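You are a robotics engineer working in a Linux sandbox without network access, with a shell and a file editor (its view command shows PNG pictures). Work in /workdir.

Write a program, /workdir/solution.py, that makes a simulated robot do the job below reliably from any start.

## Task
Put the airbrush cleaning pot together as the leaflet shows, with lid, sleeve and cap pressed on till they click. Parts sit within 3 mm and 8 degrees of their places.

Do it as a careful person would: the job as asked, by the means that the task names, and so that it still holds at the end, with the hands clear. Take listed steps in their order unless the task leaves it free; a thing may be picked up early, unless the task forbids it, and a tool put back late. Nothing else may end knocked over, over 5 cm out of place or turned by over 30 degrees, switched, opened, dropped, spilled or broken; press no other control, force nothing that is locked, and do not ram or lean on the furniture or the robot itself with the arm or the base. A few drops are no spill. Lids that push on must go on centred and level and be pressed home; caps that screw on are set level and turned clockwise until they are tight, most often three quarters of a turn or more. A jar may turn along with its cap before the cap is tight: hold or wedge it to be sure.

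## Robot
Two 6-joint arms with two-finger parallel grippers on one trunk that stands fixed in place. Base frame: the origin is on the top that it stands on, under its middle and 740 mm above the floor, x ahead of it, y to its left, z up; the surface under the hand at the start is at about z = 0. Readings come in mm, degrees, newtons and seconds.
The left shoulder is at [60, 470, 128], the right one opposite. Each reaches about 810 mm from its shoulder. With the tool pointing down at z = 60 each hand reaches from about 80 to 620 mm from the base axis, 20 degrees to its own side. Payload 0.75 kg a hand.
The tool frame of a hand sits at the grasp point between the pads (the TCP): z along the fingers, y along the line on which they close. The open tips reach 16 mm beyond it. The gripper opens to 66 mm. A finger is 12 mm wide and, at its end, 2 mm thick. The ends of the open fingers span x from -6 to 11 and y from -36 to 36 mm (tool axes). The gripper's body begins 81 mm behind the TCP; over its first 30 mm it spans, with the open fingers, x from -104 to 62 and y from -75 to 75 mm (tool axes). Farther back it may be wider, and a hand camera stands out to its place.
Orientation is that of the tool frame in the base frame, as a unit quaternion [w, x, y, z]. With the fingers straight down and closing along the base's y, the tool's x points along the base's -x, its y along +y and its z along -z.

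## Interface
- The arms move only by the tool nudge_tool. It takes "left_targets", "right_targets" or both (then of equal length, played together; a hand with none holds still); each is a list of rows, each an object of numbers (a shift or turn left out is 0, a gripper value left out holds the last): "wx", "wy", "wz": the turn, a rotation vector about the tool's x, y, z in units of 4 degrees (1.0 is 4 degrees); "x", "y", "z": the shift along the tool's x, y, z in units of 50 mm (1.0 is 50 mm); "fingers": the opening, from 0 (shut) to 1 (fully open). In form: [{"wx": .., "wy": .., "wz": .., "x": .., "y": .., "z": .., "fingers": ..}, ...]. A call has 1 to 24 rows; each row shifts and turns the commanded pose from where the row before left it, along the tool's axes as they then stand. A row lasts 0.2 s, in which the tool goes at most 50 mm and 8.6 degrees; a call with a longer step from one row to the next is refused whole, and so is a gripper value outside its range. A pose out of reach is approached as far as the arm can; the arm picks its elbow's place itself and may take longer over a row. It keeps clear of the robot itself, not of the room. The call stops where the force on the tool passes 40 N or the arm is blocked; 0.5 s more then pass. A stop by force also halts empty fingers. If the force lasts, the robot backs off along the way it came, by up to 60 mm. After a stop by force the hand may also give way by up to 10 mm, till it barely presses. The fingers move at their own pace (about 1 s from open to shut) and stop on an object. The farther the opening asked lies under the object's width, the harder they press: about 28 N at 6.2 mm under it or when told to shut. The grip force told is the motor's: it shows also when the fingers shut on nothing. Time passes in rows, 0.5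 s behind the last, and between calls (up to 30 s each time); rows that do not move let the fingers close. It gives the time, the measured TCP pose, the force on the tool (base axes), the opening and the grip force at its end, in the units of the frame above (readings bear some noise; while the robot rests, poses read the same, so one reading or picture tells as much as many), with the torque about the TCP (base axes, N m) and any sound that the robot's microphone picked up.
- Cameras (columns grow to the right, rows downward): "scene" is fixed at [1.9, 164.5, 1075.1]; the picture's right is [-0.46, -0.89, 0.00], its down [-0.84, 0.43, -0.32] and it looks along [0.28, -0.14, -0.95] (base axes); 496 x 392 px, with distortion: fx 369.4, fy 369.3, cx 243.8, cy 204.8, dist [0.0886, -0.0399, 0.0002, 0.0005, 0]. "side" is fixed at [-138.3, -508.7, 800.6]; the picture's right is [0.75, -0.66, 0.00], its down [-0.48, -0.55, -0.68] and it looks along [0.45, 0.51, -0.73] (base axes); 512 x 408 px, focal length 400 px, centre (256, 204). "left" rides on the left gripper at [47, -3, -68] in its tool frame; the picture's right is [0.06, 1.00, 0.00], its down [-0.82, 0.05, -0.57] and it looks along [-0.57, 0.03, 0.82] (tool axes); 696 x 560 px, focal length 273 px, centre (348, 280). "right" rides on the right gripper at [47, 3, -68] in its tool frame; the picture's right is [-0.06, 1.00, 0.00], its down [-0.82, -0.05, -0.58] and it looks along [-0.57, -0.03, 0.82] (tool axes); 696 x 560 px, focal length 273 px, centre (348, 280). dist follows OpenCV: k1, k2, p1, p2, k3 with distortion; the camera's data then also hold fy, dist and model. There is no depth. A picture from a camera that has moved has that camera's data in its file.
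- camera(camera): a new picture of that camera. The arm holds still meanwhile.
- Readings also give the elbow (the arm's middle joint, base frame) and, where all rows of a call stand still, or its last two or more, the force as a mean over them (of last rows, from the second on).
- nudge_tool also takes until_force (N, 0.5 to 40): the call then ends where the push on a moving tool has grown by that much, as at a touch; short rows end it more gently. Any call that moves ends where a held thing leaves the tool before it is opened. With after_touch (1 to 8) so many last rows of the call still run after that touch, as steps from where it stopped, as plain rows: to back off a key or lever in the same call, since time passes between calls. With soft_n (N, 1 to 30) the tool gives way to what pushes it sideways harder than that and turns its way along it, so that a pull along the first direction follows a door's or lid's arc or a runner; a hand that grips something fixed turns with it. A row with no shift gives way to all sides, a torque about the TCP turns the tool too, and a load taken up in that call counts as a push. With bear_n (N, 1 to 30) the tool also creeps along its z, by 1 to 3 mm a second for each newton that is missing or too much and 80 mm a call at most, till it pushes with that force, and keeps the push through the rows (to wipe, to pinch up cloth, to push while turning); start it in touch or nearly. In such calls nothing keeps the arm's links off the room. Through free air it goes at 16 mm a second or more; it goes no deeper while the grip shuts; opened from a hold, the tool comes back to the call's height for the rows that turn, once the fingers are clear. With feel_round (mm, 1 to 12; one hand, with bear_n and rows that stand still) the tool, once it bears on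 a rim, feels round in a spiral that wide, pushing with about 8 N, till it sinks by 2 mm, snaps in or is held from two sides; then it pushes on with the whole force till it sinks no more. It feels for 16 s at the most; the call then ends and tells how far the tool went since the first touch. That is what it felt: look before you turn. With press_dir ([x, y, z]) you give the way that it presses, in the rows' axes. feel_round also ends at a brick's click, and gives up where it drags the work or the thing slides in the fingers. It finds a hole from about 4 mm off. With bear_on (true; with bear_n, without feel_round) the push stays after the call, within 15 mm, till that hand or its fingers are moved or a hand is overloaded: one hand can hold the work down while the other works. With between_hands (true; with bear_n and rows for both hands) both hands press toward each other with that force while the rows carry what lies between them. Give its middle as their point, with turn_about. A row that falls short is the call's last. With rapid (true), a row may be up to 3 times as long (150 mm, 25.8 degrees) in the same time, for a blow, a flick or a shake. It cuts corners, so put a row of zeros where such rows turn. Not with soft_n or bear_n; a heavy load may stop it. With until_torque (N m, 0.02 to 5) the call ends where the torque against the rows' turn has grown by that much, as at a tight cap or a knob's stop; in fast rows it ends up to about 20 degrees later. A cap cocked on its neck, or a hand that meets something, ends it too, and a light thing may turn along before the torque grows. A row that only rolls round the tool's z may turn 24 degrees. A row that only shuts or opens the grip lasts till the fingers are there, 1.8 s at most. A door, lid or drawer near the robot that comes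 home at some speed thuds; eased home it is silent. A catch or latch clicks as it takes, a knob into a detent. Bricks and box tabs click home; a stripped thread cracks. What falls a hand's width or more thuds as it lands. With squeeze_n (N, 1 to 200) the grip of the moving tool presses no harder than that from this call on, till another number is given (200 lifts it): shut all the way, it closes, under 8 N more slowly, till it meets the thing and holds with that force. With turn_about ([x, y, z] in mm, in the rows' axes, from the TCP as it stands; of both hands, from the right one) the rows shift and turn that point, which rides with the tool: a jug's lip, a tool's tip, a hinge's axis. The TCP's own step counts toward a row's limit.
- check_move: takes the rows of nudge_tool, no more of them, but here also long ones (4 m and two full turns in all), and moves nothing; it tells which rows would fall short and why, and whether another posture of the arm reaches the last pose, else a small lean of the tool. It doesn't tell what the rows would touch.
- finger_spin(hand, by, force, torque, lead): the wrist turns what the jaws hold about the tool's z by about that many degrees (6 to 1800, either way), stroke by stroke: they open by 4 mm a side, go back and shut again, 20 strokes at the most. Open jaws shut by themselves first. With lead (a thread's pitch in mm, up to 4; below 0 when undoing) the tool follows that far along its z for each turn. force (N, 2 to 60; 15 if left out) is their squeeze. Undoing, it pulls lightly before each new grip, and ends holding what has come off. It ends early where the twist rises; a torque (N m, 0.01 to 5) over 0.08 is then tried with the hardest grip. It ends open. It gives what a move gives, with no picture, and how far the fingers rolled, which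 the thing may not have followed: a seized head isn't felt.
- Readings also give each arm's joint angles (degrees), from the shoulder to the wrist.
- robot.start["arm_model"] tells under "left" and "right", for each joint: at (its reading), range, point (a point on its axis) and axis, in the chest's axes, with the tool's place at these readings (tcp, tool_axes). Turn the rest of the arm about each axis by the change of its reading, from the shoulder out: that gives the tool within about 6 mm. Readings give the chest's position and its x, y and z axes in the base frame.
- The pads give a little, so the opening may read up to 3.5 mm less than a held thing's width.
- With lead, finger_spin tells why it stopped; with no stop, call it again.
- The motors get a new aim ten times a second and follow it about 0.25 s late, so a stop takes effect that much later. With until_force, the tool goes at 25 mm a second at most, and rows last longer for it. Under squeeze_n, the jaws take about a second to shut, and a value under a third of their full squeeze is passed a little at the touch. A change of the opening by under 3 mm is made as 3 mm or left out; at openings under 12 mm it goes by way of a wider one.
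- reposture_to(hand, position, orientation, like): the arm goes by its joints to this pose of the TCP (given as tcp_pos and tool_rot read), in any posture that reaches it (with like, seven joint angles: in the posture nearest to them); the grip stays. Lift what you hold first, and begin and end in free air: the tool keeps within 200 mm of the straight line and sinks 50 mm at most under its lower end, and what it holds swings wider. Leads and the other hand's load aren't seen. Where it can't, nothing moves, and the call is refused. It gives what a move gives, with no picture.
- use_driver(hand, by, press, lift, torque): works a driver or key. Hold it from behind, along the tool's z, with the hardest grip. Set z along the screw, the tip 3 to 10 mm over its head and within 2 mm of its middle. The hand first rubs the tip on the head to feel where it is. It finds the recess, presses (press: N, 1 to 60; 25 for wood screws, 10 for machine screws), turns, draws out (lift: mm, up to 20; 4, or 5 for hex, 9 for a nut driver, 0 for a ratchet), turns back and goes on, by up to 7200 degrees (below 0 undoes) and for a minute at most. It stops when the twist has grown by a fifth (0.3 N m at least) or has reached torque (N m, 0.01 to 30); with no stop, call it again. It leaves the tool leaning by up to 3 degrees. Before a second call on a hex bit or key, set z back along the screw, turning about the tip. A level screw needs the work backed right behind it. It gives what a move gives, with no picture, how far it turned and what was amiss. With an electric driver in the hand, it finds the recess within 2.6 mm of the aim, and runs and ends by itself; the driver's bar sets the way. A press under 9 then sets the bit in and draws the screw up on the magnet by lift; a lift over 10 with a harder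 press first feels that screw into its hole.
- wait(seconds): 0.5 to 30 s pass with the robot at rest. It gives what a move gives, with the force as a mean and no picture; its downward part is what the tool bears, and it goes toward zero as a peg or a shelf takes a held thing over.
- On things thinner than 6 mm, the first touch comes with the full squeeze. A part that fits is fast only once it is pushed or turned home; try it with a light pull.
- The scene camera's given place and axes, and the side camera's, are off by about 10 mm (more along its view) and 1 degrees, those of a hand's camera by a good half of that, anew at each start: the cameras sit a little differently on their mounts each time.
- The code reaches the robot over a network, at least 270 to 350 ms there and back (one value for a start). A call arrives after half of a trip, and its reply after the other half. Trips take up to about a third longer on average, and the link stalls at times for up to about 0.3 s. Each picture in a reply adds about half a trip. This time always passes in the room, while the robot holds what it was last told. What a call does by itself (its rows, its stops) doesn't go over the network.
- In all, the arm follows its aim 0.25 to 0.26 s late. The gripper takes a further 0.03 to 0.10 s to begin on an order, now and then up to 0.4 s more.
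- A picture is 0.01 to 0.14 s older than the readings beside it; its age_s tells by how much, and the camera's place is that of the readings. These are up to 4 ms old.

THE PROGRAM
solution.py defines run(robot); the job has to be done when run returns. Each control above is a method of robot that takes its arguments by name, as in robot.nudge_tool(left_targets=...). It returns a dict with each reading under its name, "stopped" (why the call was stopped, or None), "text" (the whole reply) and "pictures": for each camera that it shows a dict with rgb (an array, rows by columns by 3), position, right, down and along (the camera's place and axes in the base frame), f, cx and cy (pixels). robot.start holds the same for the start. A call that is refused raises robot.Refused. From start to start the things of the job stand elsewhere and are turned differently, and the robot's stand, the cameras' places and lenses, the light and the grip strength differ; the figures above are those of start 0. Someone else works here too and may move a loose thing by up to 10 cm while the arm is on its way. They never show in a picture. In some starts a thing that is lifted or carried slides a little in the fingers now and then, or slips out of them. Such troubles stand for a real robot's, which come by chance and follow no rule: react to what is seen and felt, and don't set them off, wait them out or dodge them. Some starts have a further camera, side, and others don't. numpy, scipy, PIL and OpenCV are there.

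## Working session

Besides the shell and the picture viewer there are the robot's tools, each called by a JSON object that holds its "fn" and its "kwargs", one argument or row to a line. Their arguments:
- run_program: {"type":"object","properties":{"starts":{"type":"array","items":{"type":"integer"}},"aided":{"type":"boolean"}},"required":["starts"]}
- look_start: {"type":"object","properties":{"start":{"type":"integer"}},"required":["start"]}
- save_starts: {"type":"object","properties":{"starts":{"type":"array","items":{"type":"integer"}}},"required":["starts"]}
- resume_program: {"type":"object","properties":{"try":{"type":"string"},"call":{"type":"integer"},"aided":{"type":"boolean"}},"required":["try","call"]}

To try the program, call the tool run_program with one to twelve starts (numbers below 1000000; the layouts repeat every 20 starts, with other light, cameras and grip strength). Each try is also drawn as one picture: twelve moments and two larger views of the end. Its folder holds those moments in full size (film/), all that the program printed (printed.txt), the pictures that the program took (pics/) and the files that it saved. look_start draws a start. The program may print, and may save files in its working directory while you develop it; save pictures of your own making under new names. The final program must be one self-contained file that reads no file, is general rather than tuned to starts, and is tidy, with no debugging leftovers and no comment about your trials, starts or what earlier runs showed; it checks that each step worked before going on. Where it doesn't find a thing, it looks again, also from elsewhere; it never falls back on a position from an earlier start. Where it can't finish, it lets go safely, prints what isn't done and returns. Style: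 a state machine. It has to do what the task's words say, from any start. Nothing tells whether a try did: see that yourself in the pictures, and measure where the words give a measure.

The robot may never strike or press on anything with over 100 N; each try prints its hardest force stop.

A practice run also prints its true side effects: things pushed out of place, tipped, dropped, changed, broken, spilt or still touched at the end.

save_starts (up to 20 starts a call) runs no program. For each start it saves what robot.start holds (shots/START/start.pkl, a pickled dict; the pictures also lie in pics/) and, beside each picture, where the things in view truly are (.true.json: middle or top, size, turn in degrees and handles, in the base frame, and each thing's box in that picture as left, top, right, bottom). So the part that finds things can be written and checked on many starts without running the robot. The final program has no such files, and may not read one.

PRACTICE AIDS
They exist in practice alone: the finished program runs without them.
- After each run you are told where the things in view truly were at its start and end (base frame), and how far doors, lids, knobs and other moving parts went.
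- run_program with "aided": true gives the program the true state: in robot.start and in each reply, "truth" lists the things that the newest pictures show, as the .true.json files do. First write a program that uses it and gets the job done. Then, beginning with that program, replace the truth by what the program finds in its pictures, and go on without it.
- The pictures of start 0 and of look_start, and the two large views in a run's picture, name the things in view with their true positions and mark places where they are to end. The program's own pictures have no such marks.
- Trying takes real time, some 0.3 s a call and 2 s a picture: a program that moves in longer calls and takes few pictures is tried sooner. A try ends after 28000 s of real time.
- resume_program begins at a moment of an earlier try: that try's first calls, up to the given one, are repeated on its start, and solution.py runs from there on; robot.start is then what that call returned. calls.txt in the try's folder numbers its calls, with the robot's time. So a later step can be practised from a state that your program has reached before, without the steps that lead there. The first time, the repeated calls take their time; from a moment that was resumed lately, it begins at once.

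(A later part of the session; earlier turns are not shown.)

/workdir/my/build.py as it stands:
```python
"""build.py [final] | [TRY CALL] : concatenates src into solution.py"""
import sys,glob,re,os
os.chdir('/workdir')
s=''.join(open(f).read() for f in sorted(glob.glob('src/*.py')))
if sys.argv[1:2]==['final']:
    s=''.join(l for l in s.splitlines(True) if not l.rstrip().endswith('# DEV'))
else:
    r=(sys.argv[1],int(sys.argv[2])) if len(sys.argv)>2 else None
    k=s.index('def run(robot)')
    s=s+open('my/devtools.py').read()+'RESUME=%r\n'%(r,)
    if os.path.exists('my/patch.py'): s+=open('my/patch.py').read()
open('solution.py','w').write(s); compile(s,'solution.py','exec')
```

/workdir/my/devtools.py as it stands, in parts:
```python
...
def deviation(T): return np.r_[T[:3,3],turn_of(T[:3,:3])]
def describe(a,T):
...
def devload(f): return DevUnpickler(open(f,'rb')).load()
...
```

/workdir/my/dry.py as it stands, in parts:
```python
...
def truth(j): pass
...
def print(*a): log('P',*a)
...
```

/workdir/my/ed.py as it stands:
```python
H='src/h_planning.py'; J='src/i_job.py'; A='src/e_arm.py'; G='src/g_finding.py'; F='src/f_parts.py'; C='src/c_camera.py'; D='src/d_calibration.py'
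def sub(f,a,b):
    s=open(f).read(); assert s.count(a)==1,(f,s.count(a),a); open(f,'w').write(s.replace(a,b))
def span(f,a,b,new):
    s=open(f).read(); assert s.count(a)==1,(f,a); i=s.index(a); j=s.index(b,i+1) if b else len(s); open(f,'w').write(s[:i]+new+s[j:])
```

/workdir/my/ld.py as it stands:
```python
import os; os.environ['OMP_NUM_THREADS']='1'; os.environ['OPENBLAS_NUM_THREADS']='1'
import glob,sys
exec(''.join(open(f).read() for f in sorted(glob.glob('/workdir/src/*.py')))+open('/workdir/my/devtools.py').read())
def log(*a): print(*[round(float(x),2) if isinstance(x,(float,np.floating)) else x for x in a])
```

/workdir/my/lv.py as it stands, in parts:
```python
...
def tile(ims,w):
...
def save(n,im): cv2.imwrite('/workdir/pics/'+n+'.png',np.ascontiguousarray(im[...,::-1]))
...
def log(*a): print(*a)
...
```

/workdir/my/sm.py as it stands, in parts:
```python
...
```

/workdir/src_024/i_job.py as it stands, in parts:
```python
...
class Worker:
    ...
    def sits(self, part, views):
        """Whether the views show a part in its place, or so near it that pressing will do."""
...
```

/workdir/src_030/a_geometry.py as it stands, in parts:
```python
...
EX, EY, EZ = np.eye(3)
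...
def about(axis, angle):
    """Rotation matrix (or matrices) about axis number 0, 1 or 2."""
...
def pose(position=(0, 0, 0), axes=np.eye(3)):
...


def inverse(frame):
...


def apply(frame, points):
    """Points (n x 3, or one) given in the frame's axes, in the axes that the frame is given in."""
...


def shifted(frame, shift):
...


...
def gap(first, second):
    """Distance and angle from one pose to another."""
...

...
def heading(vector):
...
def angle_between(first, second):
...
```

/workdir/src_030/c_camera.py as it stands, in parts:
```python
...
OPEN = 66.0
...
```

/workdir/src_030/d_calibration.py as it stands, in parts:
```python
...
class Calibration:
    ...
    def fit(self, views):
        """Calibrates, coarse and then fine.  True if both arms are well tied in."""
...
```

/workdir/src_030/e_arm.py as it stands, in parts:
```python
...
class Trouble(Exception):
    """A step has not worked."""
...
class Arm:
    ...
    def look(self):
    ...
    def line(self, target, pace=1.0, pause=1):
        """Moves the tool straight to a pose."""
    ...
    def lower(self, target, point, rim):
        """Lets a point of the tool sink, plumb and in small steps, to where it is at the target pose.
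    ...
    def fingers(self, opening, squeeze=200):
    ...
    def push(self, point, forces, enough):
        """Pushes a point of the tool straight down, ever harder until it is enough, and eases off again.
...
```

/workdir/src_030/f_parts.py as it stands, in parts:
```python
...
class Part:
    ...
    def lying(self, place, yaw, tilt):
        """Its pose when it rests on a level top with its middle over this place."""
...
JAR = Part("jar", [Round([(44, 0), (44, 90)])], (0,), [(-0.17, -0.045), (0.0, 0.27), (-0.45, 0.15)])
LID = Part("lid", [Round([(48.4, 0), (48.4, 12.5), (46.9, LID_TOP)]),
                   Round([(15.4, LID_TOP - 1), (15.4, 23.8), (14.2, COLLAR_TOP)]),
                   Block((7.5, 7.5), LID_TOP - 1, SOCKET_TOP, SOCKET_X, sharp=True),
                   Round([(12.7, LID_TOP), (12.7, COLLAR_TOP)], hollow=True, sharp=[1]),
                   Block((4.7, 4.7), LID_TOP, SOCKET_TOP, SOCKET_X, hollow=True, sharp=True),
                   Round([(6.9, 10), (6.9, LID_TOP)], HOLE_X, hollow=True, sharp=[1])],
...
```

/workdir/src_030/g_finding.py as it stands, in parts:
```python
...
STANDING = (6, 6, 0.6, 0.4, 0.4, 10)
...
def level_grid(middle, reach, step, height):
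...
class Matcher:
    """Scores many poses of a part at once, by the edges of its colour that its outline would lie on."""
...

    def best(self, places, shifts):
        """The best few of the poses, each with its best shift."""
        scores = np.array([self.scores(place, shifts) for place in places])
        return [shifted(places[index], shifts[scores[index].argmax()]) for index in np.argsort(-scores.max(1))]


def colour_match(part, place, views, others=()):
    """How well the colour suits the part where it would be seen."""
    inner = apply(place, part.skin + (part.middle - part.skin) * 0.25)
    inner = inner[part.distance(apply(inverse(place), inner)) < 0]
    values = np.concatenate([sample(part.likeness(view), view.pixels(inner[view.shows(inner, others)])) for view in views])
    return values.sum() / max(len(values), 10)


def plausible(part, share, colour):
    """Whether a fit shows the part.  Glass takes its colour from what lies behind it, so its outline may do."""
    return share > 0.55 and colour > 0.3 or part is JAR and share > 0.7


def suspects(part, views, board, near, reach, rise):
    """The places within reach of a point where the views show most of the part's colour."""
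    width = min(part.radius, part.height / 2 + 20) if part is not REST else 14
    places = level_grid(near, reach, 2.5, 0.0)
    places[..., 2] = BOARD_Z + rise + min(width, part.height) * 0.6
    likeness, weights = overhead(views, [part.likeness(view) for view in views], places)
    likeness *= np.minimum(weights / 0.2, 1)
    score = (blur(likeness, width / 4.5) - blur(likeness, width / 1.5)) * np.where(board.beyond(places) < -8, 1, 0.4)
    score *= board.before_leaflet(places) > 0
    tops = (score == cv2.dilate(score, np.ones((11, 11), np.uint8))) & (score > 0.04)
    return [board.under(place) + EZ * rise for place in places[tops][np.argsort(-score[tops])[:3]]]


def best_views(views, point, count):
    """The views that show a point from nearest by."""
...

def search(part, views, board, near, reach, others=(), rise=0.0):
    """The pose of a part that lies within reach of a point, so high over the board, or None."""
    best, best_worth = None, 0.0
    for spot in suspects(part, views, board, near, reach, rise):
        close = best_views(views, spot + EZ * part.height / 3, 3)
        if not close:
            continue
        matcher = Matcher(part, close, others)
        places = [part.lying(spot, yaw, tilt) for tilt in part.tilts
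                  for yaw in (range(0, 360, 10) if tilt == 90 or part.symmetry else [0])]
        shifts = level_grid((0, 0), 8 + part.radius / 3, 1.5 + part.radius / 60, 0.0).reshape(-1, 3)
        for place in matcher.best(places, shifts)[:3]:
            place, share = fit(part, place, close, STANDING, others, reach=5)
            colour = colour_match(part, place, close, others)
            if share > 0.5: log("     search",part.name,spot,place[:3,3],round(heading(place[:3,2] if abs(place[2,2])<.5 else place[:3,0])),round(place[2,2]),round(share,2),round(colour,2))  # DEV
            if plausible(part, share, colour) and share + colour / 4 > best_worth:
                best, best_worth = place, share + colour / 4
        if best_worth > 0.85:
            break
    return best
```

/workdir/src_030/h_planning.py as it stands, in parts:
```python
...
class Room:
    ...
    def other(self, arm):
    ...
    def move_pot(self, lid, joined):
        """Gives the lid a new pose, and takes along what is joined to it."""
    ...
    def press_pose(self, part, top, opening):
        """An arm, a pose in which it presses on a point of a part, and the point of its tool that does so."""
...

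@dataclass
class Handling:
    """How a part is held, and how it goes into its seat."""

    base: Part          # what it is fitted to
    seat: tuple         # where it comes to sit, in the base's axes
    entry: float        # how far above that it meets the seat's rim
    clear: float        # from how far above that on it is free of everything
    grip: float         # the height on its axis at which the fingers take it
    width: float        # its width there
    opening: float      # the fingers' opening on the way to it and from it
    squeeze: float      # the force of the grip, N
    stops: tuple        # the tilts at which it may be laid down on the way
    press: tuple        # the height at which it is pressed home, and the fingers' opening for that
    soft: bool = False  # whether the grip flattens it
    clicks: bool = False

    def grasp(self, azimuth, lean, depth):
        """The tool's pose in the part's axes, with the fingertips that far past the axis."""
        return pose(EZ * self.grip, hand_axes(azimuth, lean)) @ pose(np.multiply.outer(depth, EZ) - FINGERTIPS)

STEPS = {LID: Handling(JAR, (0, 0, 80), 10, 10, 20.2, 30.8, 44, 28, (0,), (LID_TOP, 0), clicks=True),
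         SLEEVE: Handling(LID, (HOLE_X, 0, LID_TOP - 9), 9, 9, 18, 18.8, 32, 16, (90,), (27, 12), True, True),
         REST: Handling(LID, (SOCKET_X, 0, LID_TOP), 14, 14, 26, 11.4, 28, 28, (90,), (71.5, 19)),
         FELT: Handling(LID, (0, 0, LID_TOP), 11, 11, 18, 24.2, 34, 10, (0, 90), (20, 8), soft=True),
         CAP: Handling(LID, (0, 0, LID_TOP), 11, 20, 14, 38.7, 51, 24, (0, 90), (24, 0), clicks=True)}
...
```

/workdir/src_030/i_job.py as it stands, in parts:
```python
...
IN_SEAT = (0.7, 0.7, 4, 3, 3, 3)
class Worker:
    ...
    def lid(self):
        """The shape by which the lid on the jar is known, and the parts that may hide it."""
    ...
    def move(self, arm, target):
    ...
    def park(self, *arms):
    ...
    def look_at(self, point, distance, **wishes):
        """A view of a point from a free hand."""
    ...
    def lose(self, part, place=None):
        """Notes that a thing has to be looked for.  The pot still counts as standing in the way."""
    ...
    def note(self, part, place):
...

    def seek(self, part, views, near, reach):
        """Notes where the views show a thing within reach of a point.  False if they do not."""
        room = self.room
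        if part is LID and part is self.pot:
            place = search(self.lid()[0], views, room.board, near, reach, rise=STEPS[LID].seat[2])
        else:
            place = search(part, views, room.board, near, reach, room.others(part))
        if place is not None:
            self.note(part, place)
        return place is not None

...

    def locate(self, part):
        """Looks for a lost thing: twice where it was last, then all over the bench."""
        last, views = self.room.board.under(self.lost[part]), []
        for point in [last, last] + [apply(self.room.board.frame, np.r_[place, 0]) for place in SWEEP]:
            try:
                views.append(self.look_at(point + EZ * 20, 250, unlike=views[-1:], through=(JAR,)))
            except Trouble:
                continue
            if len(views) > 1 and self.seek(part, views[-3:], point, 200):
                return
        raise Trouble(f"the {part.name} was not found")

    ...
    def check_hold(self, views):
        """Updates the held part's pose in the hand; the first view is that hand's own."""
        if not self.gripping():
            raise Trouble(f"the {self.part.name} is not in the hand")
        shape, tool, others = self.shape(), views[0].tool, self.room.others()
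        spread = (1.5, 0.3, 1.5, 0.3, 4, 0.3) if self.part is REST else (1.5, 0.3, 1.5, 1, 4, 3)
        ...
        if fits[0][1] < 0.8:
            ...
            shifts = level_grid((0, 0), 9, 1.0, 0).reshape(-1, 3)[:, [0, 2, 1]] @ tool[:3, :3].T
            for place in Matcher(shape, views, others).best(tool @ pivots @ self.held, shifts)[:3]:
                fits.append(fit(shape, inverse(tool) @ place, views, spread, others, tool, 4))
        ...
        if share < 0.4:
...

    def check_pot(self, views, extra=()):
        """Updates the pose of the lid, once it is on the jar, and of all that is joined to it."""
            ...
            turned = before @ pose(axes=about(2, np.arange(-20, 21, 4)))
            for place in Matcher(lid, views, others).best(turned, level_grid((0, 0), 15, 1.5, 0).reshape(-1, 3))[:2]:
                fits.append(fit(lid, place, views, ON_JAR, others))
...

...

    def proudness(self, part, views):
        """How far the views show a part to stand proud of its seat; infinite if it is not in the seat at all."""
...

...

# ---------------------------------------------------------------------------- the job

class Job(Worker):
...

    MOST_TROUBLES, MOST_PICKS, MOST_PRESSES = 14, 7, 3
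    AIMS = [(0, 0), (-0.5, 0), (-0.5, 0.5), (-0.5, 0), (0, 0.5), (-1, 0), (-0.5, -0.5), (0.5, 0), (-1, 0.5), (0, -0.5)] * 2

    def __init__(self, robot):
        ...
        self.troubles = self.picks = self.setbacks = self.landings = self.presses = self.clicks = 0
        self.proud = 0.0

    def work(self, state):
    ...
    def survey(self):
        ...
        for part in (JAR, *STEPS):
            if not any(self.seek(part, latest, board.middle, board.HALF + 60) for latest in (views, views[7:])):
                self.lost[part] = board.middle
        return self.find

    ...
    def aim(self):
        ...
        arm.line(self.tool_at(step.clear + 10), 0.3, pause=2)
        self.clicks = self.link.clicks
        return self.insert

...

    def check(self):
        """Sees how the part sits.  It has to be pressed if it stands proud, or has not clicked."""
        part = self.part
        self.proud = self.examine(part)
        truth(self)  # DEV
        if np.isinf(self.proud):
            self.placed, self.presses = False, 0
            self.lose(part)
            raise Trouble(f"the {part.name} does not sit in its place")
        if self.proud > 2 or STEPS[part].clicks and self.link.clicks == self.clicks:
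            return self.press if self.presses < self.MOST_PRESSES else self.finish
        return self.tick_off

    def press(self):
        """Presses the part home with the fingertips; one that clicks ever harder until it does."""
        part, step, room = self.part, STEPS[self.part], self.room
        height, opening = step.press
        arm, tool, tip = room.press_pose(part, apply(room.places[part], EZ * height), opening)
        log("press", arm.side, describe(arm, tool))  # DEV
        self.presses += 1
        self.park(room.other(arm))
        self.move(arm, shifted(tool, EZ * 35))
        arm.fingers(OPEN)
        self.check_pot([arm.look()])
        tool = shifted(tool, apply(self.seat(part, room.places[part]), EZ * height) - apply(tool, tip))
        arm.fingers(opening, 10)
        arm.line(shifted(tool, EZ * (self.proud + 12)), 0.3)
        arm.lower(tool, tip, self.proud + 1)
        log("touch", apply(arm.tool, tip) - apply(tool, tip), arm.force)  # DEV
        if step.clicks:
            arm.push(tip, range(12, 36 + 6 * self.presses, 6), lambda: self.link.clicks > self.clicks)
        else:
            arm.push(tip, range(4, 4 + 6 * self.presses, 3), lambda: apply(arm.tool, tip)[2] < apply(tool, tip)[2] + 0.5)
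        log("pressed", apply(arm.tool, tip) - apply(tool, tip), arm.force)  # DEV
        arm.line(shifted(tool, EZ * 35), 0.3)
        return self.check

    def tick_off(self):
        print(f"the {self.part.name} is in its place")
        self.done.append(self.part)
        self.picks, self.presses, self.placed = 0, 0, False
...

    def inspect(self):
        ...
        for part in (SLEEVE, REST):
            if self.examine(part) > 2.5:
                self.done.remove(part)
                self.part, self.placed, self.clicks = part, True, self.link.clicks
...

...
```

```bash
cd /workdir && cat > my/x1.py <<'EOF'
exec(open('my/ed.py').read())
# --- finding: sightings, distinct poses
span(G,'    def best(self, places, shifts):','def colour_match','''    def best(self, places, shifts, count, apart=5.0):
        """The best few of the poses that are turned well apart, each with its best shift."""
        scores, chosen = np.array([self.scores(place, shifts) for place in places]), []
        for index in np.argsort(-scores.max(1)):
            if len(chosen) < count and all(gap(places[index], other)[1] > apart for other in chosen):
                chosen.append(shifted(places[index], shifts[scores[index].argmax()]))
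        return chosen


''')
span(G,'def plausible(','def suspects','''@dataclass
class Sighting:
    """A pose of a part, and how well the pictures bear it out: about 1 at best, 0 if they do not show the part."""

    place: np.ndarray = None
    worth: float = 0.0

    def __lt__(self, other):
        return self.worth < other.worth


def sighting(part, place, views, spread, others=(), reach=5):
    """Fits a pose and judges it.  Glass takes its colour from what lies behind it, so its outline may do."""
    place, share = fit(part, place, views, spread, others, reach=reach)
    colour = colour_match(part, place, views, others)
    if share > 0.5: log("     sight",part.name,place[:3,3],round(heading(place[:3,2] if abs(place[2,2])<.5 else place[:3,0])),round(angle_between(place[:3,2],EZ)),round(share,2),round(colour,2))  # DEV
    return Sighting(place, (0.8 * share + 0.2 * colour) * (share > 0.55 and colour > 0.3 or part is JAR and share > 0.7))


''')
span(G,'def search(part',None,'''def search(part, views, board, near, reach, others=(), rise=0.0):
    """The best sighting of a part that lies level within reach of a point, so high over the board."""
    best = Sighting()
    for spot in suspects(part, views, board, near, reach, rise):
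        close = best_views(views, spot + EZ * part.height / 3, 3)
        if not close:
            continue
        places = [part.lying(spot, yaw, tilt) for tilt in part.tilts
                  for yaw in (range(0, 360, 10) if tilt == 90 or part.symmetry else [0])]
        shifts = level_grid((0, 0), 8 + part.radius / 3, 1.5 + part.radius / 60, 0.0).reshape(-1, 3)
        for place in Matcher(part, close, others).best(places, shifts, 4, 15):
            best = max(best, sighting(part, place, close, STANDING, others))
        if best.worth > 0.7:
            break
    return best


''')
span(J,'    def seek(self','    def locate(','''    def search(self, part, views, near, reach):
        """The best sighting of a thing within reach of a point."""
        room = self.room
        if part is LID and part is self.pot:
            return search(self.lid()[0], views, room.board, near, reach, rise=STEPS[LID].seat[2])
        return search(part, views, room.board, near, reach, room.others(part))

    def accept(self, part, seen):
        """Notes where a thing is, if the sighting shows it."""
        if seen.worth:
            self.note(part, seen.place)
        return seen.worth > 0

    def spot(self, part, view):
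        """Sharpens a loose thing's pose from a close view.  If it is gone, it counts as lost."""
        before = self.room.places[part]
        seen = sighting(part, before, [view], STANDING, self.room.others(part), 8)
        if seen.worth < 0.85:
            seen.worth *= 1.05
            seen = max(seen, self.search(part, [view], before[:3, 3], 25 if seen.worth else 130))
        if seen.worth: show("spot", part, seen.place, [view], self.room.others(part), seen.worth, *gap(seen.place, before))  # DEV
        if not self.accept(part, seen):
            self.lose(part)

''')
sub(J,'if len(views) > 1 and self.seek(part, views[-3:], point, 200):','if len(views) > 1 and self.accept(part, self.search(part, views[-3:], point, 200)):')
sub(J,'''            if not any(self.seek(part, latest, board.middle, board.HALF + 60) for latest in (views, views[7:])):
''','''            sightings = (self.search(part, latest, board.middle, board.HALF + 60) for latest in (views, views[7:]))
            if not any(self.accept(part, seen) for seen in sightings):
''')
sub(J,'.best(tool @ pivots @ self.held, shifts)[:3]:','.best(tool @ pivots @ self.held, shifts, 3, 2):')
sub(J,'''            for place in Matcher(lid, views, others).best(turned, level_grid((0, 0), 15, 1.5, 0).reshape(-1, 3))[:2]:''',
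'''            for place in Matcher(lid, views, others).best(turned, level_grid((0, 0), 15, 1.5, 0).reshape(-1, 3), 2):''')
span(J,'    def proudness(','# ---------------------------------------------------------------------------- the job','''    def sitting(self, part, view):
        """A part's pose in the axes of its seat, as a view shows it; None if it is not in the seat at all."""
        room = self.room
        if part is not LID:
            self.check_pot([view])
            room.places[part] = self.seat(part, room.places[part])
        seat, others = self.seat(part, room.places[part]), room.others(part)
        spread = (3, 3, 3, 4, 4, 5) if part is LID else IN_SEAT
        fits = [fit(part, shifted(seat, EZ * rise), [view], spread, others, reach=6) for rise in (0, 4, 8)]
        place, share = max(fits, key=lambda found: found[1])
        miss = inverse(seat) @ place
        show("sits", part, place, [view], others, [round(f[1], 2) for f in fits], deviation(miss))  # DEV
        if share < 0.55 or angle_between(miss[:3, 2], EZ) > (12 if part is LID else 7) or miss[2, 3] > STEPS[part].entry - 2:
            return None
        if part is LID:
            room.places[LID] = seat
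            room.move_pot(seat @ pose(miss[:3, 3] * (1, 1, 0), about(2, heading(miss[:3, 0]))), self.done)
        return miss

    def examine(self, part):
        """Looks at a part in its seat, from up to three sides if need be, and tells how it sits."""
        views = []
        for _ in range(3):
            top = apply(self.room.places[part], EZ * part.height * 0.8)
            views.append(self.look_at(top, 150, lean=25, unlike=views, through=(part,)))
            miss = self.sitting(part, views[-1])
            if miss is not None:
                return miss
        return None


''')
sub(J,'MOST_TROUBLES, MOST_PICKS, MOST_PRESSES = 14, 7, 3','MOST_TROUBLES, MOST_PICKS, MOST_PRESSES = 14, 7, 6')
sub(J,'        self.proud = 0.0\n','        self.miss = None\n')
span(J,'    def check(self):','    def tick_off','''    def check(self):
        """Sees how the part sits.  It has to be pressed if it stands proud, or has not clicked."""
        part = self.part
        self.miss = self.examine(part)
        truth(self)  # DEV
        if self.miss is None:
            self.placed, self.presses = False, 0
            self.lose(part)
            raise Trouble(f"the {part.name} does not sit in its place")
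        if self.miss[2, 3] < (3.5 if STEPS[part].clicks else 2) and (self.link.clicks > self.clicks or not STEPS[part].clicks):
            return self.tick_off
        return self.press if self.presses < self.MOST_PRESSES else self.finish

    def press_point(self):
        """Where the part is pressed, in its axes: in the middle, or a cocked lid on its high side beside the fittings."""
        point, normal = EZ * STEPS[self.part].press[0], self.miss[:3, 2]
        if self.part is LID and angle_between(normal, EZ) > 2.5:
            side = heading(-normal)
            return point + about(2, np.copysign(np.clip(abs(side), 35, 145), side))[:, 0] * 35
        return point

    def press(self):
        """Presses the part home with the fingertips; one that clicks ever harder until it does."""
        part, step, room = self.part, STEPS[self.part], self.room
        point, opening = self.press_point(), step.press[1]
        proud = max((apply(self.miss, point) - point)[2], 0)
        arm, tool, tip = room.press_pose(part, apply(room.places[part], point), opening)
        log("press", arm.side, describe(arm, tool), point)  # DEV
        self.presses += 1
        self.park(room.other(arm))
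        self.move(arm, shifted(tool, EZ * 35))
        arm.fingers(OPEN)
        self.sitting(part, arm.look())
        tool = shifted(tool, apply(room.places[part], point) - apply(tool, tip))
        arm.fingers(opening, 10)
        arm.line(shifted(tool, EZ * (proud + 12)), 0.3)
        arm.lower(tool, tip, proud + 1)
        log("touch", apply(arm.tool, tip) - apply(tool, tip), arm.force)  # DEV
        if step.clicks:
            self.clicks = self.link.clicks
            arm.push(tip, self.PRESSES[:self.presses + 6], lambda: self.link.clicks > self.clicks)
        else:
            arm.push(tip, range(4, 4 + 3 * self.presses, 3), lambda: apply(arm.tool, tip)[2] < apply(tool, tip)[2] + 0.5)
        log("pressed", apply(arm.tool, tip) - apply(tool, tip), arm.force)  # DEV
        arm.line(shifted(tool, EZ * 35), 0.3)
        arm.shunned.append(tool)
        return self.check

''')
sub(J,'''            self.clicks = self.link.clicks
            arm.push(tip, self.PRESSES''','''            arm.push(tip, self.PRESSES''')
sub(J,'''    AIMS = [''','''    PRESSES = [12, 18, 22, 26, 29, 32, 35, 38, 41, 44]
    AIMS = [''')
sub(J,'''            if self.examine(part) > 2.5:
''','''            miss = self.examine(part)
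            if miss is None or miss[2, 3] > 3.5:
''')
EOF
python my/x1.py && python my/build.py && grep -n "plausible\|self.proud\|\.seek" src/*.py; cat > my/y1.py <<'EOF'
exec(open('my/lv.py').read())
import time
job,name=devload('runs/030_start31/k37.pkl')
for n in (1,2):
    d=devload('runs/030_start31/v%03d.pkl'%n)
    job.room.places[LID]=d['place']; job.lost={}
    show=lambda *a,**k: print(a[0],a[5:])
    t=time.time(); job.spot(LID,d['views'][0]); p=job.room.places.get(LID); print(n,p[:3,3],heading(p[:3,0]),time.time()-t)
EOF
python my/y1.py
```

```text
     sight lid [179.13 168.55  11.79] 86 0 0.84 0.93
     sight lid [179.16 168.55  11.82] -103 0 0.9 0.98
     sight lid [179.13 168.55  11.78] 113 0 0.78 0.98
     sight lid [179.12 168.55  11.77] 130 0 0.76 0.97
spot (np.float64(0.9161563970614286), np.float64(76.80444902655005), np.float64(4.70834813714806))
1 [179.16 168.55  11.82] -102.63132509859848 0.8593790531158447
     sight lid [179.11 168.5   11.75] 101 0 0.66 0.96
spot (np.float64(0.7577760556260514), np.float64(0.00456966978761185), np.float64(0.023923601502451347))
2 [179.11 168.5   11.75] 100.53800309521945 0.09712481498718262
```

```bash
cd /workdir && python - <<'EOF'
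exec(open('my/ed.py').read())
sub(J,"before[:3, 3], 25 if seen.worth else 130))","before[:3, 3], 130))")
EOF
python my/build.py; python my/y1.py; cat > my/y2.py <<'EOF'
exec(open('my/lv.py').read())
# replay all stored 'spot' views through the new spot and compare
log=lambda *a:None
for r in sorted(glob.glob('runs/030_*')+glob.glob('runs/029_*')):
    ks=sorted(glob.glob(r+'/k*.pkl'),key=lambda f:int(f.split('/k')[1][:-4]))
    job,name=devload(ks[2])
    for f in sorted(glob.glob(r+'/v*.pkl')):
        d=devload(f)
        if d['tag']!='spot': continue
        part=d['part']; job.room.places={p:q for p,q in d['others']}; job.room.places[part]=d['place']; job.lost={}
        out=[]
        show=lambda *a,**k: out.append(a[5:])
        job.spot(part,d['views'][0])
        if not out or out[0][1]>1 or out[0][2]>3 and part.symmetry: print(f,part.name,np.array(out))
EOF
python my/y2.py
```

```text
     sight lid [179.13 168.55  11.79] 86 0 0.84 0.93
     sight lid [179.16 168.55  11.82] -103 0 0.9 0.98
     sight lid [179.13 168.55  11.78] 113 0 0.78 0.98
     sight lid [179.12 168.55  11.77] 130 0 0.76 0.97
spot (np.float64(0.9161563970614286), np.float64(76.80444902655005), np.float64(4.70834813714806))
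1 [179.16 168.55  11.82] -102.63132509859848 0.8184401988983154
     sight lid [179.11 168.5   11.75] 101 0 0.66 0.96
     sight lid [179.12 168.48  11.8 ] -103 0 0.92 0.98
     sight lid [179.12 168.48  11.82] 80 0 0.67 0.92
     sight lid [179.11 168.49  11.82] 7 0 0.65 0.96
     sight lid [179.11 168.49  11.78] 101 0 0.66 0.96
spot (np.float64(0.9305153407702211), np.float64(0.04947284873861766), np.float64(156.81827019927033))
2 [179.12 168.48  11.8 ] -102.62991880845297 0.8702540397644043
runs/029_start15/v000.pkl jar []
runs/029_start19/v010.pkl sleeve [[ 1.   81.15 16.07]]
runs/030_start22/v040.pkl felt []
runs/030_start23/v036.pkl felt []
runs/030_start25/v001.pkl lid [[ 0.87 54.36  1.37]]
runs/030_start26/v001.pkl lid [[ 0.96 95.18  6.45]]
runs/030_start27/v000.pkl jar [[ 0.87 84.72  0.3 ]]
runs/030_start30/v001.pkl lid [[ 0.98 93.98  0.35]]
runs/030_start31/v001.pkl lid [[ 0.92 76.8   4.71]]
runs/030_start31/v002.pkl lid [[  0.93   0.05 156.82]]
```

{"fn": "run_program", "kwargs": {
  "starts": [31,32,33,34,35,36,37,38,39,40,41,42],
  "aided": true
}}

```text
start 31: the program ran to its end; ended at 807 s after 490 calls; force stops 2, the hardest at 40 N; side effects: none; picture: runs/031_start31/film.png
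truly, at the start (base frame, mm): glass jar middle [211.0, 4.0, 57.0], turned -23.0 degrees; forked rest middle [220.0, 294.0, 18.0], turned -164.0 degrees; felt filter middle [369.0, -69.0, 22.0], turned -13.0 degrees; pot lid middle [255.0, 181.0, 26.0], turned -105.0 degrees; rubber inlet sleeve middle [265.0, -234.0, 21.0], turned -168.0 degrees; filter cap middle [205.0, -147.0, 24.0], turned 38.0 degrees; cleaning pot leaflet middle [528.0, -12.0, 133.0], turned -90.0 degrees; work board middle [264.0, 34.0, 12.0], turned -90.0 degrees
truly, at the end (base frame, mm): glass jar middle [213.0, 5.0, 57.0], turned -22.0 degrees; forked rest middle [213.0, 37.0, 142.0], turned -91.0 degrees; felt filter middle [213.0, 5.0, 116.0], turned -48.0 degrees; pot lid middle [213.0, 5.0, 106.0], turned -90.0 degrees; rubber inlet sleeve middle [213.0, -26.0, 111.0], turned -141.0 degrees; filter cap middle [213.0, 5.0, 118.0], turned 73.0 degrees
press: the right arm was stopped: stopped in row 3 (right hand): the force on the tool passed its limit at 40 N (the readings are from after the stop); the commanded pose is now the measured one
press: the right arm was stopped: stopped in row 3 (right hand): the force on the tool passed its limit at 40 N (the readings are from after the stop); the commanded pose is now the measured one
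the lid is in its place
the sleeve is in its place
the rest is in its place
the felt is in its place
the cap is in its place
the pot is put together

start 32: the program ran to its end; ended at 760 s after 506 calls; force stops 0; side effects: none; picture: runs/031_start32/film.png
truly, at the start (base frame, mm): glass jar middle [278.0, -67.0, 57.0], turned 165.0 degrees; forked rest middle [211.0, 256.0, 18.0], turned -164.0 degrees; felt filter middle [281.0, -223.0, 22.0], turned 34.0 degrees; pot lid middle [288.0, 115.0, 26.0], turned 90.0 degrees; rubber inlet sleeve middle [178.0, 125.0, 21.0], turned 99.0 degrees; filter cap middle [369.0, -92.0, 24.0], turned -72.0 degrees; cleaning pot leaflet middle [532.0, -36.0, 133.0], turned -90.0 degrees; work board middle [261.0, -4.0, 12.0], turned -89.0 degrees
truly, at the end (base frame, mm): glass jar middle [277.0, -63.0, 57.0], turned 166.0 degrees; forked rest middle [275.0, -31.0, 142.0], turned -87.0 degrees; felt filter middle [276.0, -63.0, 116.0], turned 79.0 degrees; pot lid middle [277.0, -63.0, 106.0], turned -87.0 degrees; rubber inlet sleeve middle [279.0, -94.0, 111.0], turned 11.0 degrees; filter cap middle [277.0, -63.0, 118.0], turned -140.0 degrees
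the lid is in its place
the sleeve is in its place
the rest is in its place
the felt is in its place
the cap is in its place
the pot is put together

start 33: the program ran to its end; ended at 750 s after 455 calls; force stops 0; side effects: none; picture: runs/031_start33/film.png
truly, at the start (base frame, mm): glass jar middle [218.0, -96.0, 57.0], turned 143.0 degrees; forked rest middle [205.0, 224.0, 18.0], turned -163.0 degrees; felt filter middle [312.0, -185.0, 22.0], turned 48.0 degrees; pot lid middle [185.0, 84.0, 26.0], turned -156.0 degrees; rubber inlet sleeve middle [339.0, -268.0, 21.0], turned -142.0 degrees; filter cap middle [340.0, -66.0, 24.0], turned 81.0 degrees; display stand box middle [322.0, 674.0, 8.0], turned -92.0 degrees
truly, at the end (base frame, mm): glass jar middle [247.0, -174.0, 57.0], turned 145.0 degrees; forked rest middle [245.0, -142.0, 142.0], turned -88.0 degrees; felt filter middle [247.0, -173.0, 116.0], turned -80.0 degrees; pot lid middle [247.0, -174.0, 106.0], turned -87.0 degrees; rubber inlet sleeve middle [249.0, -205.0, 111.0], turned -137.0 degrees; filter cap middle [247.0, -174.0, 118.0], turned 126.0 degrees
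the lid is in its place
the sleeve is in its place
the rest is in its place
the felt is in its place
the cap is in its place
the pot is put together

start 34: the program ran to its end; ended at 699 s after 444 calls; force stops 0; side effects: none; picture: runs/031_start34/film.png
truly, at the start (base frame, mm): glass jar middle [317.0, -104.0, 57.0], turned 39.0 degrees; forked rest middle [253.0, 216.0, 18.0], turned -165.0 degrees; felt filter middle [328.0, 16.0, 22.0], turned 32.0 degrees; pot lid middle [268.0, 105.0, 26.0], turned -90.0 degrees; rubber inlet sleeve middle [221.0, -115.0, 21.0], turned -29.0 degrees; filter cap middle [391.0, -218.0, 24.0], turned -91.0 degrees; work board middle [298.0, -45.0, 12.0], turned -90.0 degrees; cleaning pot leaflet middle [563.0, 60.0, 133.0], turned -89.0 degrees
truly, at the end (base frame, mm): glass jar middle [321.0, -104.0, 57.0], turned 39.0 degrees; forked rest middle [323.0, -72.0, 142.0], turned -96.0 degrees; felt filter middle [321.0, -103.0, 116.0], turned 57.0 degrees; pot lid middle [321.0, -104.0, 106.0], turned -95.0 degrees; rubber inlet sleeve middle [318.0, -135.0, 111.0], turned -164.0 degrees; filter cap middle [321.0, -104.0, 118.0], turned -79.0 degrees; display stand box middle [372.0, 674.0, 8.0], turned -92.0 degrees; work board middle [299.0, -45.0, 12.0], turned -90.0 degrees
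the lid is in its place
the sleeve is in its place
the rest is in its place
the felt is in its place
the cap is in its place
the pot is put together

start 35: the program ran to its end; ended at 703 s after 464 calls; force stops 0; side effects: none; picture: runs/031_start35/film.png
truly, at the start (base frame, mm): glass jar middle [395.0, -96.0, 57.0], turned -102.0 degrees; forked rest middle [252.0, 236.0, 18.0], turned -166.0 degrees; felt filter middle [260.0, -39.0, 22.0], turned -89.0 degrees; pot lid middle [310.0, 118.0, 26.0], turned 77.0 degrees; rubber inlet sleeve middle [224.0, -29.0, 21.0], turned -69.0 degrees; filter cap middle [312.0, -224.0, 24.0], turned 164.0 degrees; work board middle [298.0, -25.0, 12.0], turned -90.0 degrees; cleaning pot leaflet middle [570.0, -104.0, 133.0], turned -92.0 degrees
truly, at the end (base frame, mm): glass jar middle [394.0, -90.0, 57.0], turned -100.0 degrees; forked rest middle [393.0, -58.0, 142.0], turned -90.0 degrees; felt filter middle [394.0, -90.0, 116.0], turned -71.0 degrees; pot lid middle [394.0, -90.0, 106.0], turned -89.0 degrees; rubber inlet sleeve middle [394.0, -122.0, 111.0], turned -170.0 degrees; filter cap middle [394.0, -90.0, 118.0], turned -171.0 degrees
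the lid is in its place
the sleeve is in its place
the rest is in its place
aim: the left arm has no free way
the felt is in its place
the cap is in its place
the pot is put together

start 36: the program ran to its end; ended at 601 s after 382 calls; force stops 0; side effects: none; picture: runs/031_start36/film.png
truly, at the start (base frame, mm): glass jar middle [340.0, -9.0, 57.0], turned 4.0 degrees; forked rest middle [222.0, 280.0, 18.0], turned -166.0 degrees; felt filter middle [201.0, -89.0, 22.0], turned -142.0 degrees; pot lid middle [309.0, 171.0, 26.0], turned -101.0 degrees; rubber inlet sleeve middle [211.0, -261.0, 21.0], turned 177.0 degrees; filter cap middle [304.0, -184.0, 24.0], turned -171.0 degrees; work board middle [265.0, 19.0, 12.0], turned -90.0 degrees; cleaning pot leaflet middle [531.0, -16.0, 133.0], turned -91.0 degrees
truly, at the end (base frame, mm): glass jar middle [344.0, -7.0, 57.0], turned 3.0 degrees; forked rest middle [345.0, 25.0, 142.0], turned -93.0 degrees; felt filter middle [343.0, -7.0, 116.0], turned -137.0 degrees; pot lid middle [344.0, -7.0, 106.0], turned -94.0 degrees; rubber inlet sleeve middle [342.0, -39.0, 111.0], turned 176.0 degrees; filter cap middle [344.0, -7.0, 118.0], turned -147.0 degrees; display stand box middle [322.0, 674.0, 8.0], turned -92.0 degrees
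the lid is in its place
the sleeve is in its place
the rest is in its place
the felt is in its place
the cap is in its place
the pot is put together

start 37: the program ran to its end; ended at 903 s after 675 calls; force stops 0; side effects: none; picture: runs/031_start37/film.png
truly, at the start (base frame, mm): glass jar middle [443.0, -53.0, 57.0], turned 20.0 degrees; forked rest middle [292.0, 282.0, 18.0], turned -166.0 degrees; felt filter middle [424.0, -164.0, 22.0], turned 28.0 degrees; pot lid middle [350.0, 178.0, 26.0], turned -26.0 degrees; rubber inlet sleeve middle [368.0, -251.0, 21.0], turned 129.0 degrees; filter cap middle [338.0, -80.0, 24.0], turned -80.0 degrees; work board middle [339.0, 22.0, 12.0], turned -90.0 degrees; cleaning pot leaflet middle [620.0, 11.0, 133.0], turned -89.0 degrees
truly, at the end (base frame, mm): glass jar middle [445.0, -50.0, 57.0], turned 17.0 degrees; forked rest middle [444.0, -19.0, 142.0], turned -89.0 degrees; felt filter middle [445.0, -50.0, 116.0], turned 35.0 degrees; pot lid middle [445.0, -50.0, 106.0], turned -89.0 degrees; rubber inlet sleeve middle [446.0, -82.0, 111.0], turned 171.0 degrees; filter cap middle [445.0, -50.0, 118.0], turned -78.0 degrees
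the lid is in its place
the sleeve is in its place
the rest is in its place
the felt is in its place
the cap is in its place
the pot is put together

start 38: the program ran to its end; ended at 717 s after 473 calls; force stops 0; side effects: none; picture: runs/031_start38/film.png
truly, at the start (base frame, mm): glass jar middle [433.0, -36.0, 57.0], turned 158.0 degrees; forked rest middle [316.0, 275.0, 18.0], turned -169.0 degrees; felt filter middle [408.0, -185.0, 22.0], turned -171.0 degrees; pot lid middle [356.0, 131.0, 26.0], turned -16.0 degrees; rubber inlet sleeve middle [272.0, -114.0, 26.0], turned -93.0 degrees; filter cap middle [322.0, -129.0, 24.0], turned 78.0 degrees; work board middle [348.0, 13.0, 12.0], turned -93.0 degrees; cleaning pot leaflet middle [627.0, -12.0, 133.0], turned -90.0 degrees
truly, at the end (base frame, mm): glass jar middle [432.0, -35.0, 57.0], turned 160.0 degrees; forked rest middle [432.0, -3.0, 142.0], turned -91.0 degrees; felt filter middle [431.0, -36.0, 116.0], turned -177.0 degrees; pot lid middle [432.0, -35.0, 106.0], turned -91.0 degrees; rubber inlet sleeve middle [431.0, -67.0, 111.0], turned -88.0 degrees; filter cap middle [432.0, -35.0, 118.0], turned 86.0 degrees; display stand box middle [422.0, 674.0, 8.0], turned -92.0 degrees
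the lid is in its place
the sleeve is in its place
the rest is in its place
the felt is in its place
the cap is in its place
the pot is put together

start 39: the program ran to its end; ended at 771 s after 514 calls; force stops 0; side effects: none; picture: runs/031_start39/film.png
truly, at the start (base frame, mm): glass jar middle [335.0, -190.0, 57.0], turned 130.0 degrees; forked rest middle [199.0, 252.0, 18.0], turned -166.0 degrees; felt filter middle [330.0, 9.0, 22.0], turned 152.0 degrees; pot lid middle [291.0, 130.0, 26.0], turned 41.0 degrees; rubber inlet sleeve middle [169.0, -317.0, 21.0], turned 151.0 degrees; filter cap middle [228.0, -25.0, 24.0], turned 40.0 degrees; display stand box middle [322.0, 674.0, 8.0], turned -92.0 degrees
truly, at the end (base frame, mm): glass jar middle [336.0, -192.0, 57.0], turned 130.0 degrees; forked rest middle [337.0, -160.0, 142.0], turned -91.0 degrees; felt filter middle [336.0, -192.0, 116.0], turned 157.0 degrees; pot lid middle [336.0, -192.0, 106.0], turned -91.0 degrees; rubber inlet sleeve middle [336.0, -224.0, 111.0], turned -160.0 degrees; filter cap middle [336.0, -192.0, 118.0], turned 53.0 degrees; display stand box middle [322.0, 674.0, 8.0], turned -92.0 degrees
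the lid is in its place
the sleeve is in its place
the rest is in its place
the felt is in its place
the cap is in its place
the pot is put together

start 40: the program ran to its end; ended at 714 s after 475 calls; force stops 0; side effects: none; picture: runs/031_start40/film.png
truly, at the start (base frame, mm): glass jar middle [288.0, -20.0, 57.0], turned 87.0 degrees; forked rest middle [217.0, 244.0, 18.0], turned -170.0 degrees; felt filter middle [325.0, -105.0, 22.0], turned -39.0 degrees; pot lid middle [184.0, 134.0, 26.0], turned -130.0 degrees; rubber inlet sleeve middle [185.0, -306.0, 21.0], turned 143.0 degrees; filter cap middle [193.0, 10.0, 24.0], turned 47.0 degrees; display stand box middle [322.0, 674.0, 8.0], turned -92.0 degrees; work board middle [238.0, -20.0, 12.0], turned -95.0 degrees; cleaning pot leaflet middle [529.0, 19.0, 133.0], turned -90.0 degrees
truly, at the end (base frame, mm): glass jar middle [288.0, -22.0, 57.0], turned 95.0 degrees; forked rest middle [287.0, 10.0, 142.0], turned -88.0 degrees; felt filter middle [289.0, -22.0, 116.0], turned -36.0 degrees; pot lid middle [288.0, -22.0, 106.0], turned -88.0 degrees; rubber inlet sleeve middle [289.0, -53.0, 111.0], turned -141.0 degrees; filter cap middle [288.0, -22.0, 118.0], turned 16.0 degrees; display stand box middle [322.0, 674.0, 8.0], turned -92.0 degrees
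the lid is in its place
the sleeve is in its place
the rest is in its place
the felt is in its place
the cap is in its place
the pot is put together

start 41: the program ran to its end; ended at 970 s after 479 calls; force stops 0; side effects: none; picture: runs/031_start41/film.png
truly, at the start (base frame, mm): glass jar middle [296.0, 39.0, 57.0], turned 96.0 degrees; forked rest middle [314.0, 278.0, 18.0], turned -163.0 degrees; felt filter middle [295.0, -64.0, 22.0], turned -163.0 degrees; pot lid middle [330.0, 167.0, 26.0], turned -90.0 degrees; rubber inlet sleeve middle [284.0, -222.0, 21.0], turned -74.0 degrees; filter cap middle [426.0, 76.0, 24.0], turned -41.0 degrees; work board middle [361.0, 18.0, 12.0], turned -90.0 degrees; cleaning pot leaflet middle [631.0, -25.0, 133.0], turned -92.0 degrees
truly, at the end (base frame, mm): glass jar middle [296.0, 39.0, 57.0], turned 96.0 degrees; forked rest middle [314.0, 278.0, 18.0], turned -163.0 degrees; felt filter middle [295.0, -64.0, 22.0], turned -163.0 degrees; pot lid middle [330.0, 167.0, 26.0], turned -90.0 degrees; rubber inlet sleeve middle [284.0, -222.0, 21.0], turned -74.0 degrees; filter cap middle [426.0, 76.0, 24.0], turned -41.0 degrees
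survey: the pictures of the board do not agree
survey: the pictures of the board do not agree
survey: the pictures of the board do not agree
survey: the pictures of the board do not agree
survey: the pictures of the board do not agree
survey: the pictures of the board do not agree
survey: the pictures of the board do not agree
survey: the pictures of the board do not agree
survey: the pictures of the board do not agree
survey: the pictures of the board do not agree
survey: the pictures of the board do not agree
survey: the pictures of the board do not agree
survey: the pictures of the board do not agree
survey: the pictures of the board do not agree
not done: lid, sleeve, rest, felt, cap

start 42: the program ran to its end; ended at 797 s after 552 calls; force stops 0; side effects: none; picture: runs/031_start42/film.png
truly, at the start (base frame, mm): glass jar middle [334.0, 11.0, 57.0], turned -103.0 degrees; forked rest middle [207.0, 259.0, 18.0], turned -165.0 degrees; felt filter middle [348.0, -105.0, 22.0], turned -105.0 degrees; pot lid middle [210.0, 160.0, 26.0], turned -79.0 degrees; rubber inlet sleeve middle [170.0, -99.0, 21.0], turned -180.0 degrees; filter cap middle [307.0, 110.0, 24.0], turned 36.0 degrees; cleaning pot leaflet middle [521.0, 3.0, 133.0], turned -92.0 degrees; work board middle [254.0, -2.0, 12.0], turned -90.0 degrees
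truly, at the end (base frame, mm): glass jar middle [337.0, 12.0, 57.0], turned -107.0 degrees; forked rest middle [339.0, 44.0, 142.0], turned -94.0 degrees; felt filter middle [337.0, 12.0, 116.0], turned -107.0 degrees; pot lid middle [337.0, 12.0, 106.0], turned -94.0 degrees; rubber inlet sleeve middle [334.0, -20.0, 111.0], turned -169.0 degrees; filter cap middle [337.0, 12.0, 118.0], turned -38.0 degrees; display stand box middle [322.0, 674.0, 8.0], turned -92.0 degrees
the lid is in its place
the sleeve is in its place
the rest is in its place
the felt is in its place
the cap is in its place
the pot is put together
```

```bash
cd /workdir; python my/sm.py 031 | cut -c1-170 | uniq; ls runs/031_start41 runs/031_start41/pics | head -50
```

```text
031_start31 OK  ins  | pick  | press l3  | check  
      call 129 {} stopped in row 3 (right hand): the force on the tool passed its limit at 40 N (the readings are from after the stop); the commanded pose is now the meas
      TROUBLE Trouble('the right arm was stopped: stopped in row 3 (right hand): the force on the tool passed its limit at 40 N (the readings are from after the stop); th
      call 160 {} stopped in row 3 (right hand): the force on the tool passed its limit at 40 N (the readings are from after the stop); the commanded pose is now the meas
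      TROUBLE Trouble('the right arm was stopped: stopped in row 3 (right hand): the force on the tool passed its limit at 40 N (the readings are from after the stop); th
031_start32 OK  ins s2 r3  | pick  | press  | check  
031_start33 OK  ins  | pick s2  | press  | check  
031_start34 OK  ins r2  | pick  | press  | check  
031_start35 OK  ins r2 c2  | pick  | press  | check  
      TROUBLE Trouble('the left arm has no free way')
031_start36 OK  ins  | pick  | press  | check  
031_start37 OK  ins r3 c9  | pick  | press  | check  
031_start38 OK  ins l2 r2  | pick  | press  | check  
031_start39 OK  ins r3  | pick  | press  | check  
031_start40 OK  ins r2  | pick  | press  | check  
031_start41 BAD [] ins  | pick  | press  | check  
      TROUBLE Trouble('the pictures of the board do not agree')
      call 70 {} None ['right hand out of reach, approached as far as the arm can: row 1 (row 1: joint 5 at its end (1 is at the shoulder); short by 7.0 mm and 0.0 degree
      TROUBLE Trouble('the pictures of the board do not agree')
      call 238 {} None ['right hand out of reach, approached as far as the arm can: row 9 (row 9: the arm is stretched; short by 8.0 mm and 3.0 degrees)']
      TROUBLE Trouble('the pictures of the board do not agree')
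031_start42 OK  ins f3 c3  | pick  | press  | check  
runs/031_start41:
calls.txt
film
film.png
k0.pkl
k105.pkl
k106.pkl
k139.pkl
k140.pkl
k173.pkl
k174.pkl
k207.pkl
k208.pkl
k241.pkl
k242.pkl
k275.pkl
k276.pkl
k309.pkl
k310.pkl
k343.pkl
k344.pkl
k37.pkl
k377.pkl
k378.pkl
k38.pkl
k411.pkl
k412.pkl
k445.pkl
k446.pkl
k479.pkl
k71.pkl
k72.pkl
log.txt
pics
printed.txt
solution.py

runs/031_start41/pics:
000_left.json
000_left.png
000_right.json
000_right.png
000_scene.json
000_scene.png
000_side.json
000_side.png
006_scene.json
006_scene.png
008_left.json
008_left.png
```

```bash
cd /workdir && ls runs/031_start41/pics | grep png | head -22 | tr '\n' ' '; cat > my/y3.py <<'EOF'
exec(open('my/lv.py').read())
fs=sorted(glob.glob('runs/031_start41/pics/*.png'))
fs=[f for f in fs if not os.path.basename(f).startswith('000')][:15]
save('g1',tile([cv2.resize(cv2.imread(f)[...,::-1],(348,280),interpolation=cv2.INTER_AREA) for f in fs],5))
EOF
python my/y3.py
```

```text
000_left.png 000_right.png 000_scene.png 000_side.png 006_scene.png 008_left.png 011_left.png 013_left.png 016_left.png 018_left.png 021_left.png 023_left.png 029_right.png 031_right.png 034_right.png 037_right.png 039_right.png 042_right.png 044_right.png 050_scene.png 052_left.png 055_left.png 
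```

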